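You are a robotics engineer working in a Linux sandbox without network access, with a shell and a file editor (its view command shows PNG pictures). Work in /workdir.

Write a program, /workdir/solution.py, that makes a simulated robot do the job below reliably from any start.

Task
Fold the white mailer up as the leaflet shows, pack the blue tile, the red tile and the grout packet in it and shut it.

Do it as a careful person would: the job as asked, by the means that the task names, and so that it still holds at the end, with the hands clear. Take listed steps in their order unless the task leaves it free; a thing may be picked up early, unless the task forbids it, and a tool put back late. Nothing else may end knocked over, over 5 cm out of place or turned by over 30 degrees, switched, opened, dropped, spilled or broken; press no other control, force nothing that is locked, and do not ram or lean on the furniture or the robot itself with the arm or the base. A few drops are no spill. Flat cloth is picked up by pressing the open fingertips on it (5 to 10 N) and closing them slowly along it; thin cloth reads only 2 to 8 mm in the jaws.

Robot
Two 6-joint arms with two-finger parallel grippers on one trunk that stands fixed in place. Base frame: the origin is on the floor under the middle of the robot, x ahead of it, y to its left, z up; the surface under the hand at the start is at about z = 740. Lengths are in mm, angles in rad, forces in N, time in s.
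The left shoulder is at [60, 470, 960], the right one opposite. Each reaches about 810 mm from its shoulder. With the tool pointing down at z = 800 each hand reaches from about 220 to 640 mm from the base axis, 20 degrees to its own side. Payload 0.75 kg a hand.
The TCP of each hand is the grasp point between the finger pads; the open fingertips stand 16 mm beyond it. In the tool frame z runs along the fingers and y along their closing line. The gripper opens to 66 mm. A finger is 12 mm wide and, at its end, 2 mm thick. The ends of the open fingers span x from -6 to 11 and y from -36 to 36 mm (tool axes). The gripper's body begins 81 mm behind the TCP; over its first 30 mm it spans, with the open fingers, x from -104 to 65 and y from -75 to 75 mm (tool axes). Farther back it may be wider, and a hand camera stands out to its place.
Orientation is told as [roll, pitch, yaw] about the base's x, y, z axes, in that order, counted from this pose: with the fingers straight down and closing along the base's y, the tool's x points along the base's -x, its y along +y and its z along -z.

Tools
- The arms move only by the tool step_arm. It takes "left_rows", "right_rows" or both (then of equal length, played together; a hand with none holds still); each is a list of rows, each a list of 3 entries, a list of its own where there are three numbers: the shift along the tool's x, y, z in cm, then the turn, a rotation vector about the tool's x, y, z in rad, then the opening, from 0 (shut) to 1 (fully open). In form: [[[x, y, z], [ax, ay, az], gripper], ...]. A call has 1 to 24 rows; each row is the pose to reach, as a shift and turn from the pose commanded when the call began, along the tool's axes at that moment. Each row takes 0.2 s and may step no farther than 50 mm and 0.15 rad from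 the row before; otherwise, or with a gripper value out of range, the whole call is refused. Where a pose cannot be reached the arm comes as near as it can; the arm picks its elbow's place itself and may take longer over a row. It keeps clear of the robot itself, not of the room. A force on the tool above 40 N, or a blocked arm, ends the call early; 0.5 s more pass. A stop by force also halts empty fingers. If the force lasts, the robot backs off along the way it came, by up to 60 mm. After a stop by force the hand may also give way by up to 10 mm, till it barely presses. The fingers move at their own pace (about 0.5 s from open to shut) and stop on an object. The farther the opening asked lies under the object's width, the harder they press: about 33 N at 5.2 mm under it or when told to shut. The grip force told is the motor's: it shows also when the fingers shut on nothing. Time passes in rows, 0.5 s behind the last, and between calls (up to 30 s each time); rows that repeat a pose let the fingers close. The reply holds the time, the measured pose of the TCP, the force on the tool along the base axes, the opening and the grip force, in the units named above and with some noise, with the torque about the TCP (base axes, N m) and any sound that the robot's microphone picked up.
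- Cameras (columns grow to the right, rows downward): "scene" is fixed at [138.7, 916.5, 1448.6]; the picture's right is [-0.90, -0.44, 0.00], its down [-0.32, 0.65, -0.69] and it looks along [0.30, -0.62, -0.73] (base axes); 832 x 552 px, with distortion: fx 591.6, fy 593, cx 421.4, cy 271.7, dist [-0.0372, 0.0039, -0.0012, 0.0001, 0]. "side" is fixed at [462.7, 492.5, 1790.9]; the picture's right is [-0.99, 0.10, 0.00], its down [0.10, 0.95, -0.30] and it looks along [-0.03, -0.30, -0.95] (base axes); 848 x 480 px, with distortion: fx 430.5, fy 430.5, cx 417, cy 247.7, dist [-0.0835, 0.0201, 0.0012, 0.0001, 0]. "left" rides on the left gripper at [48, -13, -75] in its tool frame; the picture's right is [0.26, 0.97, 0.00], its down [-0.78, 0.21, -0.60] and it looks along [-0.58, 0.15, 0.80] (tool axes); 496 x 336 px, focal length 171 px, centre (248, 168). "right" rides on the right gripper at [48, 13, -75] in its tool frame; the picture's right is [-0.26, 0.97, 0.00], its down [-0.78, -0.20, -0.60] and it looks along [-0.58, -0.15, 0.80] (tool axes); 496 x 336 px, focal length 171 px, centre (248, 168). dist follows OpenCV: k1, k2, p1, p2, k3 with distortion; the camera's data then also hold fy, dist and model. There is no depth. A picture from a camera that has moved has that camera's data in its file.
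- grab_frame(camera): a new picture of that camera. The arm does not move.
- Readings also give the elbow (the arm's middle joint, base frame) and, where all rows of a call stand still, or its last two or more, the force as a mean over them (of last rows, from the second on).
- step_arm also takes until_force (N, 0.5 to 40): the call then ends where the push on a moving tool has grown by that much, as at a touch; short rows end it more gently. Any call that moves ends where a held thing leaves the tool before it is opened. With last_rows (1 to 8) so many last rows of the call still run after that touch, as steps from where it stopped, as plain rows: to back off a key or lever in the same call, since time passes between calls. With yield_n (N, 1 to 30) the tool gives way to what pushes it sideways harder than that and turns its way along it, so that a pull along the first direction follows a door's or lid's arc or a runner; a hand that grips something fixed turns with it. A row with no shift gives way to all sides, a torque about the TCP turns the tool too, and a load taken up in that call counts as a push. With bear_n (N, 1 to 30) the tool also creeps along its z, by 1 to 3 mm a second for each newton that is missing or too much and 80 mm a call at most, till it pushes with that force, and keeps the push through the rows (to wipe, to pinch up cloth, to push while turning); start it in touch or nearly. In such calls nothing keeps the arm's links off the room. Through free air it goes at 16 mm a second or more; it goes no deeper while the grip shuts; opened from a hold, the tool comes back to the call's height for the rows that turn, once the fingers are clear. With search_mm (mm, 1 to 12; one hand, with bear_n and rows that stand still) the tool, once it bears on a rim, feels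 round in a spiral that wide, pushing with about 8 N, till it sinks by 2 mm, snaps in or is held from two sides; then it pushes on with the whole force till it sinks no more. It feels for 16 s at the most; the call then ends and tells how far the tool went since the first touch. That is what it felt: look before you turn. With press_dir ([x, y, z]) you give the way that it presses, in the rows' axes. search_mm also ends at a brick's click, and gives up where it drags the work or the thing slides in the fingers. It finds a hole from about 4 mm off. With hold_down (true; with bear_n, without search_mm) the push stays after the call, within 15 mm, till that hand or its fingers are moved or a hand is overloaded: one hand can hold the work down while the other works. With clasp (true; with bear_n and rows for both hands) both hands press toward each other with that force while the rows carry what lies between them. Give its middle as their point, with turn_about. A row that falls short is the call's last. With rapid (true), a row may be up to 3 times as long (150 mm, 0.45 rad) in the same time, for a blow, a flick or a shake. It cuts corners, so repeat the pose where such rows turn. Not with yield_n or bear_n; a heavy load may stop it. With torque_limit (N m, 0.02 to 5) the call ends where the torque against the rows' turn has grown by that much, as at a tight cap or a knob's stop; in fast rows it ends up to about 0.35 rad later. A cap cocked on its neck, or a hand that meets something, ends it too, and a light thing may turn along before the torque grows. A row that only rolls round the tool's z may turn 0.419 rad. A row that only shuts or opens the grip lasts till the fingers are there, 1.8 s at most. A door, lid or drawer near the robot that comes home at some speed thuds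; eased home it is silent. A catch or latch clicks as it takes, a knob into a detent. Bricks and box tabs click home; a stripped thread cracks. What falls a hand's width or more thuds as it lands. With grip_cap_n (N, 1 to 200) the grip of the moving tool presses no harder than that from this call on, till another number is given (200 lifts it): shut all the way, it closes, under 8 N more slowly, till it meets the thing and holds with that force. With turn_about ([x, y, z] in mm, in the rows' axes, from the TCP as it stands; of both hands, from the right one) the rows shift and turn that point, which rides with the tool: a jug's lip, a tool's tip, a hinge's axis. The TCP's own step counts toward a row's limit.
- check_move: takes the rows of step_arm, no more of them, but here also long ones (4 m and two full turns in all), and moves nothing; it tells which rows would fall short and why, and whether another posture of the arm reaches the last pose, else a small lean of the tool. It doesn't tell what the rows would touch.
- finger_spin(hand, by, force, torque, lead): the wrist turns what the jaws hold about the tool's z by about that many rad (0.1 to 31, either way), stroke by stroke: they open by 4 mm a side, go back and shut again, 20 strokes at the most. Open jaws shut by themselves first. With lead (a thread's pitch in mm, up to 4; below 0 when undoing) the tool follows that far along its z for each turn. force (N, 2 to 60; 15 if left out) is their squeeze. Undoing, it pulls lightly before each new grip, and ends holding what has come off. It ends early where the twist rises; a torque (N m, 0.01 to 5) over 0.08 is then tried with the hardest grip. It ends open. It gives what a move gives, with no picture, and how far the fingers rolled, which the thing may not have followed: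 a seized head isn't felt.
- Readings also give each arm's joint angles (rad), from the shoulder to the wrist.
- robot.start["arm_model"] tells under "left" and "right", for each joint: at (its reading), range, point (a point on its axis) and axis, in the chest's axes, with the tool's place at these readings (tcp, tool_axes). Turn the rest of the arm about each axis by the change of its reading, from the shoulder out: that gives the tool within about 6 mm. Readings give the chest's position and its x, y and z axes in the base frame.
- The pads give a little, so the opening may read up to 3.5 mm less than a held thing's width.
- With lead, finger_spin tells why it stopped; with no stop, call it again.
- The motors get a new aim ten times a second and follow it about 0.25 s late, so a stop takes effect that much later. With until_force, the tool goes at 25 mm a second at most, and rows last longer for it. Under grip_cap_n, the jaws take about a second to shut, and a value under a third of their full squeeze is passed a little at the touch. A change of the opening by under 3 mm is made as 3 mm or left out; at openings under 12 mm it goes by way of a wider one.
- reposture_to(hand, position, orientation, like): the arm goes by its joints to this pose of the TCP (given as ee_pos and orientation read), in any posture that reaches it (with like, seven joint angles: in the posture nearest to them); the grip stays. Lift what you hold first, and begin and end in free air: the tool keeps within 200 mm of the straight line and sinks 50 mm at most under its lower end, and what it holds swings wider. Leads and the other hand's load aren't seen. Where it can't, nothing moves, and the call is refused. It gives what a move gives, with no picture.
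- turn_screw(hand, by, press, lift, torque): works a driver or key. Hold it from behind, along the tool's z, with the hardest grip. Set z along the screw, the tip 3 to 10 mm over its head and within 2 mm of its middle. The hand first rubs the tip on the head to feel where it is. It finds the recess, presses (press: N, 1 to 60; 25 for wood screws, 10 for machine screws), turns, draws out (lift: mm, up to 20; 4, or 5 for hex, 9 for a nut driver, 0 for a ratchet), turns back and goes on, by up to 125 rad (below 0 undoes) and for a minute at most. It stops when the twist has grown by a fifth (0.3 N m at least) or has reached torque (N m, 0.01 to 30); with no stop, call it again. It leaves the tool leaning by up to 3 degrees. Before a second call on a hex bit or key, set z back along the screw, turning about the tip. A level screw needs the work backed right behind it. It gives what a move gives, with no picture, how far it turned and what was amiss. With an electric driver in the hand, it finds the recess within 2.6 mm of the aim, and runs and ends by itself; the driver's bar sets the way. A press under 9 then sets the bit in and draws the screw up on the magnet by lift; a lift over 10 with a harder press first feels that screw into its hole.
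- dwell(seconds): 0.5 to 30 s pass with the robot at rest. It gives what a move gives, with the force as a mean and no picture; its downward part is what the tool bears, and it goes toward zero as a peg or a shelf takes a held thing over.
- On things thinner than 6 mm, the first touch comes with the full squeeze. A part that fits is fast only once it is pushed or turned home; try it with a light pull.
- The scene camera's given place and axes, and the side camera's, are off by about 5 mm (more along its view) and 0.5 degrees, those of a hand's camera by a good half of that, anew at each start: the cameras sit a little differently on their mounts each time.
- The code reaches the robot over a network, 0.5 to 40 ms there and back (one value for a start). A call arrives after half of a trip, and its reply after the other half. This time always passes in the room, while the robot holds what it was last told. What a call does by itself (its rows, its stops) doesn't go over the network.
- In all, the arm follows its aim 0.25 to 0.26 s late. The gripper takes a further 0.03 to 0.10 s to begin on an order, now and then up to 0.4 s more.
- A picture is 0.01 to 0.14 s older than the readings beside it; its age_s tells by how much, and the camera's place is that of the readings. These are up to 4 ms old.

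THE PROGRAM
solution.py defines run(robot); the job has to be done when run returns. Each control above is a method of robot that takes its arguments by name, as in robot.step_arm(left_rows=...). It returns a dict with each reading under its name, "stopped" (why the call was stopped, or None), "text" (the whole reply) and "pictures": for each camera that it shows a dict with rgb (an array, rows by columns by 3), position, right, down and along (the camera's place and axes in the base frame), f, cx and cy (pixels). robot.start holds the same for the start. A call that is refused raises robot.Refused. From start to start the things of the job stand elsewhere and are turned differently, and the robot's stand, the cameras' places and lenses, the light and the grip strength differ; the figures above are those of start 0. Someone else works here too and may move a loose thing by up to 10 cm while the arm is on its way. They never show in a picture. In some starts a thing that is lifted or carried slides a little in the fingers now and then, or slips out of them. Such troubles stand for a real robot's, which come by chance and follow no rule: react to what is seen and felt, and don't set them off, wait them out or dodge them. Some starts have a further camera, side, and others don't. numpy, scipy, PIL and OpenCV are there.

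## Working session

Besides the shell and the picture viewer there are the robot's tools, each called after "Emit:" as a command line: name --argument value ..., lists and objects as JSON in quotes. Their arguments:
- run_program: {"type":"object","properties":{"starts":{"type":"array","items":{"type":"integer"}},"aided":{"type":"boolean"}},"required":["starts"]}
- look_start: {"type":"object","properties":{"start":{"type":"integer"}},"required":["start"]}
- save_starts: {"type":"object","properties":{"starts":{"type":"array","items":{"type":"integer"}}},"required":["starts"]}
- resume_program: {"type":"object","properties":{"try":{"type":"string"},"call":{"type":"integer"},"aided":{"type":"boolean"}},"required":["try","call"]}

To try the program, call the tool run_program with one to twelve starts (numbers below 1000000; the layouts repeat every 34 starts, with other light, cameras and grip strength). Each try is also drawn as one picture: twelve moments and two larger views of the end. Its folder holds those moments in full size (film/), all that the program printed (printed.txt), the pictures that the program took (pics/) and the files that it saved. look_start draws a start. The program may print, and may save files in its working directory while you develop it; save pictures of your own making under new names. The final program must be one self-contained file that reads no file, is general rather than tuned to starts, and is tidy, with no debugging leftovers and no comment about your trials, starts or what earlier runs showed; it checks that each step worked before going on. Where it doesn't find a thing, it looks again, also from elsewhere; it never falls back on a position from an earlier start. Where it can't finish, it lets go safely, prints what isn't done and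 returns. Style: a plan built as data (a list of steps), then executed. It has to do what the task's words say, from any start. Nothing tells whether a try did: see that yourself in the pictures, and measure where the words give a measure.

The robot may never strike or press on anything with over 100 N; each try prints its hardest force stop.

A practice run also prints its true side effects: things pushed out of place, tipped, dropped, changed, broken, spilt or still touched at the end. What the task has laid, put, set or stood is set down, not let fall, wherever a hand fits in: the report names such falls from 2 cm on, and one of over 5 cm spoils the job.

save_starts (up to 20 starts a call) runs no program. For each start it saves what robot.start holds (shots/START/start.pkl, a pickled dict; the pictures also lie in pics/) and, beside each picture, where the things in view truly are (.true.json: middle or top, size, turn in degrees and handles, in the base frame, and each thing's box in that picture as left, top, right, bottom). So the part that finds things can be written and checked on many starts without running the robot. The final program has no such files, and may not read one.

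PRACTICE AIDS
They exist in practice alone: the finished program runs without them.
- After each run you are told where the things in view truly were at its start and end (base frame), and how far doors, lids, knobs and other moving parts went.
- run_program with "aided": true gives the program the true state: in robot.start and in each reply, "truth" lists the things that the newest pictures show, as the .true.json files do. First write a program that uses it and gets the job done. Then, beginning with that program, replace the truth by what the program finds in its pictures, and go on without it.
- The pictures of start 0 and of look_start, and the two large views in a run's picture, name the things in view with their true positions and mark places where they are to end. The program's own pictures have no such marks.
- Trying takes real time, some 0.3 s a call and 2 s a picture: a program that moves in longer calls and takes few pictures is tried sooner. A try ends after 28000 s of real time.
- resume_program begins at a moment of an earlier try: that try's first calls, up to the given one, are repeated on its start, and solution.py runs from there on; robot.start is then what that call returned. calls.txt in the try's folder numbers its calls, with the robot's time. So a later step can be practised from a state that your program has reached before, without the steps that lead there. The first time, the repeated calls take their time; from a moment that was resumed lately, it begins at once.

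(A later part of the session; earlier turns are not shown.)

```bash
cd /workdir; ls dev; wc -l dev/*.py; cat solution.py
```

```text
__pycache__
blank.npy
cal4.pkl
common.py
core.py
dry.py
exp.py
exp_crease.py
exp_fold.py
exp_main.py
geom.py
harness.py
layouts.pkl
lib.py
plan.py
plan_old.py
region.py
sheet.py
survey.py
t1.py
t2.py
t3.py
t4.py
t5.py
t6.py
t7.py
tops.py
v1
v_blank.py
v_col.py
v_find.py
v_look.py
v_room.py
v_thing.py
vis.py
    62 dev/common.py
   988 dev/core.py
    55 dev/dry.py
    12 dev/exp.py
    24 dev/exp_crease.py
     8 dev/exp_fold.py
     9 dev/exp_main.py
    15 dev/geom.py
    70 dev/harness.py
   136 dev/lib.py
   704 dev/plan.py
   258 dev/plan_old.py
    53 dev/region.py
    13 dev/sheet.py
    16 dev/survey.py
    29 dev/t1.py
    39 dev/t2.py
    30 dev/t3.py
    10 dev/t4.py
    23 dev/t5.py
    25 dev/t6.py
    26 dev/t7.py
    18 dev/tops.py
    32 dev/v_blank.py
    19 dev/v_col.py
    13 dev/v_find.py
    32 dev/v_look.py
    17 dev/v_room.py
    48 dev/v_thing.py
   129 dev/vis.py
  2913 total
import sys, traceback
sys.path.insert(0, '/workdir/dev')
def run(robot):
    import exp
    exp.run(robot)
```

```bash
cd /workdir/dev; sed -n 1,520p core.py
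```

```text
"""Folds a roll-end mailer from its flat blank, packs it and shuts it."""

import re
from collections import namedtuple
from contextlib import suppress
from itertools import product

import cv2
import numpy as np
from scipy.spatial import cKDTree
from scipy.spatial.transform import Rotation

DEG = np.pi / 180
TABLE = 740.0

# ---------------------------------------------------------------- geometry


def turn(vector):
    return cv2.Rodrigues(np.array(vector, float))[0]


def turn_of(rotation):
    return Rotation.from_matrix(rotation).as_rotvec()


def about_y(angle):
    return turn([0, angle, 0])


def about_z(angle):
    return turn([0, 0, angle])


def pose(rotation=None, position=(0, 0, 0)):
    frame = np.eye(4)
    if rotation is not None:
        frame[:3, :3] = rotation
    frame[:3, 3] = position
    return frame


def inverse(frame):
    return pose(frame[:3, :3].T, -frame[:3, :3].T @ frame[:3, 3])


def place(frame, points):
    return np.asarray(points, float) @ frame[:3, :3].T + frame[:3, 3]


def nudge(twist, centre):
    """The motion that turns about a centre by twist[3:] and shifts it by twist[:3]."""
    rotation = turn(twist[3:])
    return pose(rotation, np.add(twist[:3], centre) - rotation @ centre)


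def unit(vectors):
    vectors = np.asarray(vectors, float)
    return vectors / np.maximum(np.linalg.norm(vectors, axis=-1, keepdims=True), 1e-9)


def wrapped(angles):
    return (angles + np.pi) % (2 * np.pi) - np.pi


def dot(a, b):
    return (a * b).sum(-1)


def angle_between(a, b):
    return np.arccos(np.clip((np.sum(a[:3, :3] * b[:3, :3]) - 1) / 2, -1, 1))


def box_distance(points, centres, halves):
    """The least distance of some points from some boxes, below zero if one lies inside."""
    outside = np.abs(points[:, None] - centres) - halves
    return (np.linalg.norm(np.maximum(outside, 0), axis=2) + np.minimum(outside.max(2), 0)).min(initial=60)


def blend(a, b, share, point):
    """A pose between two others, with one point of the tool on a straight line."""
    rotation = a[:3, :3] @ turn(share * turn_of(a[:3, :3].T @ b[:3, :3]))
    return pose(rotation, (1 - share) * place(a, point) + share * place(b, point) - rotation @ point)


# -------------------------------------------------------------------- arms

DOWN = np.diag([-1.0, 1.0, -1.0])
TIP = np.array([3.0, 0.0, 16.0])
OPEN = 66.0
OTHER = {"left": "right", "right": "left"}
UPPER_ARM, ELBOW_SET, FOREARM, HAND = 305.85, 0.19595, 300.0, 199.74
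LOWER = np.array([-3.054, -1.815, 0.035, -3.054, -1.832, -3.054])
UPPER = np.array([3.054, 1.221, 3.106, 3.054, 2.199, 3.054])
STRAIGHT = 0.12
STIFFNESS = np.array([80.0, 265.0, 227.0, 78.0, 37.0, 10.4])
# Spread of an arm's errors: its foot, its joints' zeros, their give, the tool's seat.
ARM_SPREAD = np.r_[[4] * 3, [0.5 * DEG] * 3, np.array([0.7, 0.7, 1, 2.5, 2.5, 2.5]) * DEG,
                   [0.2] * 6, [0.7] * 3, [0.7 * DEG] * 3]
# Cuts through a finger: z, least x, greatest x and the outer face's y.
FINGER = [(16, -1.8, 7.8, 2.3), (-10, -11.6, 13, 13.6), (-34, -20.6, 17.5, 23), (-44, -24.3, 24, 26),
          (-50, -25, 26, 27.2), (-56, -23.5, 24, 27.2), (-59, -19.6, 18.6, 27.2), (-81, -19.6, 18.6, 27.2)]
FINGER_EDGES = [((-2.92, 0.32, 12.95), (-24.67, 6.47, -45)), ((8.21, 3.44, 13.92), (13.04, 13.79, -10)),
                ((0.1, 0, 16), (5.9, 0, 16)), ((-19.48, 8, -61), (-19.48, 8, -72))]


# Boxes that hold the rest of the hand: centre and half size.
BODY = np.array([((-8, 0, -96), (32, 80, 17)), ((-8, 0, -160), (36, 42, 55)), ((-75, 0, -115), (40, 26, 30)),
                 ((42, 0, -84), (26, 28, 16))], float)
CUBE = np.array([(x, y, z) for x in (-1, 1) for y in (-1, 1) for z in (-1, 1)])
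STAND_FRONT, STAND_TOP = 175.0, 840.0


def hand_boxes(opening):
    """Centres and half sizes of boxes that hold the hand and its finger on the +y side."""
    levels = np.array([16, 10, 2, -8, -20, -34, -50, -81])
    z, least, most, outer = np.array(FINGER[4::-1]).T
    low = np.c_[np.interp(levels[1:], z, least), np.full(7, opening / 2), levels[1:]]
    high = np.c_[np.interp(levels[1:], z, most), opening / 2 + np.interp(levels[1:], z, outer), levels[:-1]]
    return np.r_[(low + high) / 2, BODY[:, 0]], np.r_[(high - low) / 2, BODY[:, 1]]


def finger_cuts(opening, side):
    return [np.array([(x, side * (opening / 2 + y), z) for x in (least, most)
                      for y in (0.106 * (16 - max(z, -60)), outer)]) for z, least, most, outer in FINGER]


class Arm:
    """Kinematics of one arm, and a model of how its soft joints fall short."""

    def __init__(self, name, start):
        self.name = name
        self.shoulder = np.round(start["chest position"]) + start["arm_model"][name]["point"][1]
        self.read(start)
        self.mount = inverse(self.forward(self.q)) @ camera_pose(start["pictures"][name])
        self.aim = self.q.copy()
        self.command = self.forward(self.q)
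        self.heading = np.zeros(6)
        self.trim = np.zeros(6)
        self.opening = self.width
        self.load = None

    def read(self, reply):
        rotation = Rotation.from_euler("xyz", reply[self.name + "_orientation"]).as_matrix() @ DOWN
        self.reading = [float(angle) for angle in reply[self.name + "_joint angles"]]
        joints = np.delete(self.reading, 2)
        joints[[0, 3, 5]] *= SIDES[self.name]
        self.q = self.solve(pose(rotation, reply[self.name + "_ee_pos"]), joints)
        self.width = reply[self.name + "_gripper_width"]

    def links(self, q):
        """The tool's pose, and a point on and the direction of each joint's axis."""
        waist = about_z(q[0])
        elbow = self.shoulder + waist @ about_y(q[1] + ELBOW_SET)[:, 2] * UPPER_ARM
        forearm = waist @ about_y(q[1] + q[2])
        wrist = elbow + forearm[:, 2] * FOREARM
        rolled = forearm @ about_z(q[3])
        tool = rolled @ about_y(q[4]) @ about_z(q[5])
        return (pose(tool, wrist + tool[:, 2] * HAND),
                np.array([self.shoulder, self.shoulder, elbow, wrist, wrist, wrist]),
                np.array([waist[:, 2], waist[:, 1], waist[:, 1], forearm[:, 2], rolled[:, 1], tool[:, 2]]))

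    def forward(self, q):
        return self.links(q)[0]

    def solve(self, tool, near):
        """Joint angles for a pose, with the wrist turned the way nearest to the given angles."""
        x, y, z = place(tool, [0, 0, -HAND]) - self.shoulder
        reach = np.clip(np.sqrt(x * x + y * y + z * z), 20, UPPER_ARM + FOREARM - 1e-3)
        lift = np.arccos((UPPER_ARM ** 2 + reach ** 2 - FOREARM ** 2) / (2 * UPPER_ARM * reach))
        bend = np.arccos((reach ** 2 - UPPER_ARM ** 2 - FOREARM ** 2) / (2 * UPPER_ARM * FOREARM))
        arm = [np.arctan2(y, x), np.arctan2(np.hypot(x, y), z) - lift - ELBOW_SET, bend + ELBOW_SET]
        w = (about_z(arm[0]) @ about_y(arm[1] + arm[2])).T @ tool[:3, :3]
        options = [np.array(arm + [np.arctan2(s * w[1, 2], s * w[0, 2]), s * np.arccos(np.clip(w[2, 2], -1, 1)),
                                   np.arctan2(s * w[2, 1], -s * w[2, 0])]) for s in (1, -1)]
        return near + min((wrapped(q - near) for q in options), key=lambda change: np.abs(change).sum())

    def jacobian(self, q, point=TIP):
        tool, points, axes = self.links(q)
        return np.vstack([np.cross(axes, place(tool, point) - points).T, axes.T])

    def droop(self, q):
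        """How far the arm's weight would turn each joint against its stiffness."""
        tool, points, axes = self.links(q)
        torque = np.zeros(6)
        for mass, centre, joints in ((0.79, 0.25 * points[1] + 0.75 * points[2], 2),
                                     (0.73, 0.38 * points[2] + 0.62 * points[3], 3),
                                     (0.71, place(tool, [-10, 0, -90]), 6)):
            lever = centre - points
            torque[:joints] += 9.81e-3 * mass * (axes[:, 1] * lever[:, 0] - axes[:, 0] * lever[:, 1])[:joints]
        return torque / STIFFNESS

    def shortfall(self, q, heading):
        """Command minus reading, for joints that last moved the given ways."""
        droop = self.droop(q)
        friction = np.array([0.0008, 0.001 + 0.48 * abs(droop[1]), 0.0065, 0.0025, 0.0025, 0.002])
        return heading * friction - droop * [0, 0.75, 0.5, 0.68, 0.2, 0.6]

    def true_pose(self, q, errors):
        tool = self.forward(q + errors[6:12] + errors[12:18] * self.droop(q))
        return nudge(errors[:6], self.shoulder) @ tool @ nudge(errors[18:], TIP)

    def error_jacobian(self, q):
        """How each of the arm's errors shifts and turns the fingertips."""
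        tool = self.forward(q)
        joints = self.jacobian(q)
        foot = np.eye(6)
        foot[:3, 3:] = np.cross(np.eye(3), place(tool, TIP) - self.shoulder).T
        return np.hstack([foot, joints, joints * self.droop(q), np.kron(np.eye(2), tool[:3, :3])])

    def joints_for(self, tool, errors, near):
        q = self.solve(inverse(nudge(errors[:6], self.shoulder)) @ tool @ inverse(nudge(errors[18:], TIP)), near)
        return q - errors[6:12] - errors[12:18] * self.droop(q)

    def follow(self, tool, errors, last):
        """Rows of joint angles on to a nearby pose; a nearly straight wrist leans off rather than spin the forearm."""
        q = self.joints_for(tool, errors, last)
        spin = q[3] - last[3] if min(abs(q[4]), abs(q[4] + errors[10])) > STRAIGHT else 0.0
        if 0 < abs(spin) < 0.15:
            return [q]
        start, rows, weights = self.true_pose(last, errors), [last], np.array([1, 1, 1, 10, 10, 10])
        for share in np.linspace(0, 1, int(abs(spin) / 0.15) + 2)[1:]:
            goal, q = blend(start, tool, share, TIP), np.r_[rows[-1][:3], last[3] + share * spin, rows[-1][4:]]
            for _ in range(3):
                here = self.true_pose(q, errors)
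                miss = np.r_[place(goal, TIP) - place(here, TIP), turn_of(goal[:3, :3] @ here[:3, :3].T)]
                q += np.linalg.lstsq(self.jacobian(q) * np.outer(weights, [1, 1, 1, 0, 1, 1]), miss * weights, None)[0]
            rows.append(q)
        return rows[1:]


# ---------------------------------------------------------------- pictures


def camera_pose(picture):
    u, _, v = np.linalg.svd(np.c_[picture["right"], picture["down"], picture["along"]])
    return pose(u @ v, picture["position"])


def project(picture, camera, points):
    local = (np.asarray(points, float) - camera[:3, 3]) @ camera[:3, :3]
    depth = np.maximum(local[..., 2], 1e-3)
    x, y = local[..., 0] / depth, local[..., 1] / depth
    if "dist" in picture:
        k1, k2, p1, p2, k3 = picture["dist"]
        r = np.minimum(x * x + y * y, 2.5)
        x, y = x * k + 2 * p1 * x * y + p2 * (r + 2 * x * x), y * k + p1 * (r + 2 * y * y) + 2 * p2 * x * y
    pixels = np.stack([picture["cx"] + picture["f"] * x, picture["cy"] + picture.get("fy", picture["f"]) * y], -1)
    return np.clip(pixels - 0.5, -2e4, 2e4)


def in_frame(picture, pixels, margin=3):
    size = np.array(picture["rgb"].shape[1::-1])
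    return ((pixels > margin) & (pixels < size - 1 - margin)).all(-1)


def lookup(image, pixels):
    pixels = pixels.astype(np.float32)
    return cv2.remap(image, pixels[..., 0], pixels[..., 1], cv2.INTER_LINEAR, borderMode=cv2.BORDER_REPLICATE)


def hull_mask(picture, camera, solids, grow):
    """The pixels that a set of convex solids cover."""
    mask = np.zeros(picture["rgb"].shape[:2], np.uint8)
    for corners in solids:
        if ((corners - camera[:3, 3]) @ camera[:3, 2]).min() > 1:
            cv2.fillConvexPoly(mask, cv2.convexHull(project(picture, camera, corners).round().astype(np.int32)), 1)
    return cv2.dilate(mask, cv2.getStructuringElement(cv2.MORPH_ELLIPSE, (2 * grow + 1,) * 2)) > 0


FALLING, STEP, GROOVE = range(3)


def edge_strength(grey, pixels, normals, kinds, reach):
    """Offsets along each normal, and how much the picture there looks like that kind of edge."""
    offsets = np.arange(-reach - 2, reach + 2.01, 0.5)
    along = normals[:, None, ::-1] * [-1.5, 1.5]
    across = pixels[:, None] + offsets[:, None] * normals[:, None]
    profile = sum(lookup(grey, across + k * along) for k in (-1, 0, 1)) / 600
    fall = profile[:, 2:-6] - profile[:, 6:-2]
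    groove = np.minimum(profile[:, :-8], profile[:, 8:]) - profile[:, 4:-4]
    return offsets[4:-4], np.choose(kinds[:, None], [fall, np.abs(fall), groove])


def edge_candidates(grey, pixels, normals, kinds, reach):
    """For each point the offsets of the three likeliest edges, and their weights."""
    offsets, strength = edge_strength(grey, pixels, normals, kinds, reach)
    before, here, after = strength[:, :-2], strength[:, 1:-1], strength[:, 2:]
    peak = (here >= before) & (here > after)
    fine = 0.25 * (before - after) / np.minimum(before - 2 * here + after, -1e-6)
    least = np.where(kinds == FALLING, 0.05, 0.02)[:, None]
    weight = peak * np.clip((here - least) / (2.5 * least), 0, 1) * np.where(kinds == FALLING, 1, 0.6)[:, None]
    best = np.argsort(-weight - 1e-3 * here, 1)[:, :3]
    return np.take_along_axis(offsets[1:-1] + fine * peak, best, 1), np.take_along_axis(weight, best, 1)


def robust_step(jacobian, offsets, weights, information, pull, reach):
    """One round of fitting to edge candidates under a Gaussian prior."""
    step = np.zeros(len(pull))
    rows = np.arange(len(offsets))
    for scale in np.geomspace(0.8 * reach, max(reach / 5, 0.8), 6):
        miss = offsets - (jacobian @ step)[:, None]
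        fit = weights / (1 + (miss / scale) ** 2) ** 2
        best = fit.argmax(1)
        weight = fit[rows, best] / (1.5 * scale) ** 2
        normal = jacobian.T @ (jacobian * weight[:, None]) + information
        step = np.linalg.solve(normal, jacobian.T @ (weight * offsets[rows, best]) + pull)
    return step, normal, (np.abs(miss[rows, best]) < 1.3) & (weights[rows, best] > 0)


def seat_camera(mount, pictures, opening):
    """Where a hand's camera truly sits, from the fingers' edges in its pictures."""
    picture = pictures[0]
    grey = np.mean([p["rgb"].mean(2) for p in pictures], 0).astype(np.float32)
    ends = np.array([(np.add(edge, [0, opening / 2, 0]) * [1, side, 1]) for edge in FINGER_EDGES for side in (1, -1)])
    points = np.concatenate([np.linspace(a, b, 12) for a, b in ends])
    tangents = np.repeat(unit(ends[:, 1] - ends[:, 0]), 12, 0)
    information = np.diag(1 / np.r_[[4.0] * 3, [0.5 * DEG] * 3] ** 2)

    def edges(camera):
        pixels = project(picture, camera, points)
        return pixels, unit(project(picture, camera, points + tangents) - pixels)[:, ::-1] * [1, -1]

    def refine(twist):
        for reach in (12, 8, 6, 4, 3, 2):
            camera = nudge(twist, mount[:3, 3]) @ mount
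            pixels, normals = edges(camera)
            offsets, weights = edge_candidates(grey, pixels, normals, np.full(len(points), STEP), reach)
            slope = np.stack([dot(project(picture, camera, points + 0.1 * e) - pixels, normals) * 10
                              for e in np.eye(3)], 1)
            step, _, good = robust_step(-np.c_[slope, np.cross(points - camera[:3, 3], slope)], offsets,
                                        weights * in_frame(picture, pixels)[:, None], information,
                                        -information @ twist, reach)
            twist = twist + step
        strength = edge_strength(grey, pixels, normals, np.full(len(points), STEP), 0.5)[1].max(1)
        return (good * np.minimum(strength, 0.2)).sum(), twist

    guesses = [np.array([x, y, z, 0, 0, 0.0]) for x in (-3, 0, 3) for y in (-3, 0, 3) for z in (-3, 0, 3)]
    return nudge(max(map(refine, guesses), key=lambda fit: fit[0])[1], mount[:3, 3]) @ mount


# ------------------------------------------------------------------ mailer
# The mailer's frame: u along the floor to the right, v towards the lid, w up from the table.

CARD = 1.6
HALF_LENGTH, HALF_WIDTH, HEIGHT = 95.75, 61.0, 68.0
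EAR_HINGE, WING_HINGE, LID_LENGTH = 93.4, 87.5, 119.2
SIDES = {"right": 1, "left": -1}
ENDS = {"front": -1, "back": 1}


def cut_blank():
    """Each panel's parent, a point on its crease, the crease's direction and its outline."""
    def mirrored(outline, u, v=1):
        return [(u * a, v * b) for a, b in outline]

    def whole(half):
        return half + mirrored(half, -1)[::-1]

    panels = {
        "floor": (None, None, None, whole([(95.75, -61), (95.75, 61)])),
        "front": ("floor", (0, -61), (-1, 0), whole([(93.4, -61), (93.4, -129), (10.5, -129), (8.5, -122.8),
                                                     (3.5, -119)])),
        "back": ("floor", (0, 61), (1, 0), whole([(93.4, 61), (93.4, 129)])),
        "lid": ("back", (0, 129), (1, 0), whole([(87.5, 129), (87.5, 248.2)])),
        "tuck": ("lid", (0, 248.2), (1, 0), whole([(83.7, 248.2), (83.7, 289), (80.8, 300), (72.5, 308.8),
                                                   (61, 312)]))}
    outer = [(95.75, -61.7), (163.8, -61.7), (163.8, 61.7), (95.75, 61.7)]
    rim = [(163.8, -59.3), (168.7, -59.2), (168.7, 59.2), (163.8, 59.3)]
    inner = [(168.7, -59.2), (235, -55.8), (235, -44.5), (236.6, -43), (236.6, -22), (235, -20.5)]
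    inner += mirrored(inner, 1, -1)[::-1]
    wing = [(87.5, 131.5), (96, 131.8), (107, 135.5), (116, 141.5), (126, 150.5), (138, 166.5), (147.6, 182),
            (147.6, 223), (87.5, 244.3)]
    ear = [(93.4, 63), (147, 63.3), (150.6, 68), (150.6, 111.7), (125, 125.3), (93.4, 127.5)]
    for side, s in SIDES.items():
        for name, parent, outline in (("outer", "floor", outer), ("rim", side + " outer", rim),
                                      ("inner", side + " rim", inner), ("wing", "lid", wing),
                                      ("front ear", "front", mirrored(ear, 1, -1)), ("back ear", "back", ear)):
            panels[f"{side} {name}"] = (parent, (s * outline[0][0], 0), (0, -s), mirrored(outline, s))
    return panels


PANELS = cut_blank()
NAMES = list(PANELS)
CREASES = NAMES[1:]


def lineage(name):
    return [] if name == "floor" else [name] + lineage(PANELS[name][0])


CARRIED_BY = np.array([[crease in lineage(name) for crease in CREASES] for name in NAMES])


def draw_blank():
    chart = np.zeros((1000, 1000), np.uint8)
    for index, name in enumerate(NAMES):
        cv2.fillPoly(chart, [np.round(np.add(PANELS[name][3], [250, 150]) * 32).astype(np.int32)], index + 1, shift=4)
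    return chart.astype(np.int8) - 1


CHART = draw_blank()


def panel_at(points):
    """Which panel lies at these points of the flat blank (-1 for none)."""
    cells = np.clip(np.round((points + [250, 150]) * 2), 0, 999).astype(int)
    return CHART[cells[..., 1], cells[..., 0]]


CUT, FOLD, SLOT, SLOT_END = range(4)


def mark_blank():
    """Points along the blank's edges: their panel, place, tangent, outward direction and sort."""
    marks = []
    for index, name in enumerate(NAMES):
        outline = np.array(PANELS[name][3], float)
        sense = np.sign(cv2.contourArea(outline.astype(np.float32), True))
        for a, b in zip(outline, np.roll(outline, -1, 0)):
            count = int(np.linalg.norm(b - a) / 4.95)
            tangent = unit(b - a)
            outward = sense * tangent[::-1] * [1, -1]
            for k in range(count):
                point = a + (k + 0.5) / count * (b - a)
                beyond = panel_at(point + 2.2 * outward)
                neighbour = NAMES[beyond] if beyond >= 0 else ""
                if not neighbour or PANELS[neighbour][0] != name:
                    marks.append((index, *point, 0, *tangent, 0, *outward, 0,
                                  FOLD if neighbour == PANELS[name][0] else CUT))
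    for u in (-91.2, 91.2):
        for s in (-1, 1):
            marks += [(0, u, s * v, 0, 0, 1, 0, 1, 0, 0, SLOT) for v in (23, 28, 33, 38, 42)]
            marks += [(0, u, s * v, 0, 1, 0, 0, 0, s * k, 0, SLOT_END) for v, k in ((19.7, 1), (45, -1))]
    marks = np.array(marks)
    return marks[:, 0].astype(int), marks[:, 1:4], marks[:, 4:7], marks[:, 7:10], marks[:, 10].astype(int)


MARK_PANEL, MARK_POINT, MARK_TANGENT, MARK_OUTWARD, MARK_SORT = mark_blank()


def unfold(base, angles):
    """Each panel's frame (which carries the flat blank's coordinates) for crease angles in degrees."""
    frames = {"floor": base @ pose(None, [0, 0, CARD / 2])}
    for name in CREASES:
        parent, pivot, axis, _ = PANELS[name]
        angle = angles.get(name, 0) * DEG
        frames[name] = frames[parent] @ nudge([0, 0, 0, axis[0] * angle, axis[1] * angle, 0], [*pivot, 0])
    return frames


def dot_blank():
    """Points spread over the flat blank, and their panels."""
    grid = np.mgrid[-240:241:15, -135:316:15].reshape(2, -1).T
    grid = grid[panel_at(grid) >= 0]
    return np.r_[MARK_POINT[::2, :2], grid], np.r_[MARK_PANEL[::2], panel_at(grid)]


DOT_POINT, DOT_PANEL = dot_blank()


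def card_cloud(panels, without=()):
    """Points spread over the mailer, but for some of its panels."""
    keep = np.array([name not in without for name in NAMES])[DOT_PANEL]
    frames = np.array([panels[name] for name in NAMES])[DOT_PANEL[keep]]
    return np.einsum("nij,nj->ni", frames[:, :3, :2], DOT_POINT[keep]) + frames[:, :3, 3]


def cast(frames, eye, targets):
    """Where the rays from the eye meet each panel, as a share of the way to their targets."""
    origin = np.einsum("pji,pj->pi", frames[:, :3, :3], eye - frames[:, :3, 3])[:, None]
    rays = (targets - eye) @ frames[:, :3, :3]
    share = -origin[..., 2] / np.where(np.abs(rays[..., 2]) < 1e-9, 1e-9, rays[..., 2])
    hit = panel_at(origin[..., :2] + share[..., None] * rays[..., :2]) == np.arange(len(frames))[:, None]
    return np.where(hit & (share > 0), share, np.inf)


def visible_marks(view, camera, panels):
    """The marks that a view shows: index, place, pixel, normal in the picture, kind of edge and weight."""
    picture, eye = view.picture, camera[:3, 3]
    frames = np.array([panels[name] for name in NAMES])
    axes = frames[MARK_PANEL, :3, :3]
    points, tangents, outward = (np.einsum("nij,nj->ni", axes, v) for v in (MARK_POINT, MARK_TANGENT, MARK_OUTWARD))
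    points = points + frames[MARK_PANEL, :3, 3]
    distance = np.linalg.norm(points - eye, axis=1)
    rays = (points - eye) / distance[:, None]
    points -= CARD / 2 * axes[:, :, 2] * np.sign(dot(axes[:, :, 2], rays))[:, None]
    aside = np.cross(tangents, rays)
    pixels = project(picture, camera, points)
    index = np.nonzero((rays @ camera[:3, 2] > 0.35) & in_frame(picture, pixels) & (dot(aside, aside) > 0.06))[0]
    index = index[~view.hidden[pixels[index, 1].round().astype(int), pixels[index, 0].round().astype(int)]]
    points, pixels, distance, sort = points[index], pixels[index], distance[index], MARK_SORT[index]
    aside = unit(aside[index]) * np.where(dot(aside, outward)[index] < 0, -1, 1)[:, None]
    keep = np.ones(len(index), bool)
    for k in (-1, 0, 1):
        shares = cast(frames, eye, points + k * aside * np.maximum(2.5 * distance / picture["f"], 2.5)[:, None])
        shares[MARK_PANEL[index], np.arange(len(index))] = np.inf
        behind = (shares.min(0) - 1) * distance
        keep &= behind > (-9 if k else -2.5)
    backdrop = np.abs(dot(frames[shares.argmin(0), :3, 2], axes[index, :, 2]))
    flatness = np.array([0] + [panels[name][:3, 2] @ panels[PANELS[name][0]][:3, 2] for name in CREASES])
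    on_card = (sort == CUT) & np.isfinite(behind)
    keep &= ~(on_card & (behind < 12) & (backdrop > 0.9)) & ~((sort == FOLD) & (flatness[MARK_PANEL[index]] > 0.85))
    kinds = np.where(sort == SLOT, GROOVE, np.where(on_card | (sort == FOLD), STEP, FALLING))
    along = project(picture, camera, points + tangents[index]) - pixels
    normals = unit(along)[:, ::-1] * [1, -1]
    normals *= np.sign(dot(project(picture, camera, points + aside) - pixels, normals))[:, None]
    weights = np.minimum(1.25 * np.linalg.norm(along, axis=1), 1)
    return tuple(a[keep] for a in (index, points, pixels, normals, kinds, weights))


class View:
    """A picture, with the joint angles of the arm that took it and what the robot hides in it."""

    def __init__(self, name, picture, q):
        self.name, self.picture, self.q = name, picture, q
        self.camera = self.hidden = None
        self.grey = cv2.GaussianBlur(picture["rgb"][:, :, 1:].mean(2).astype(np.float32), (0, 0), 0.6)
```

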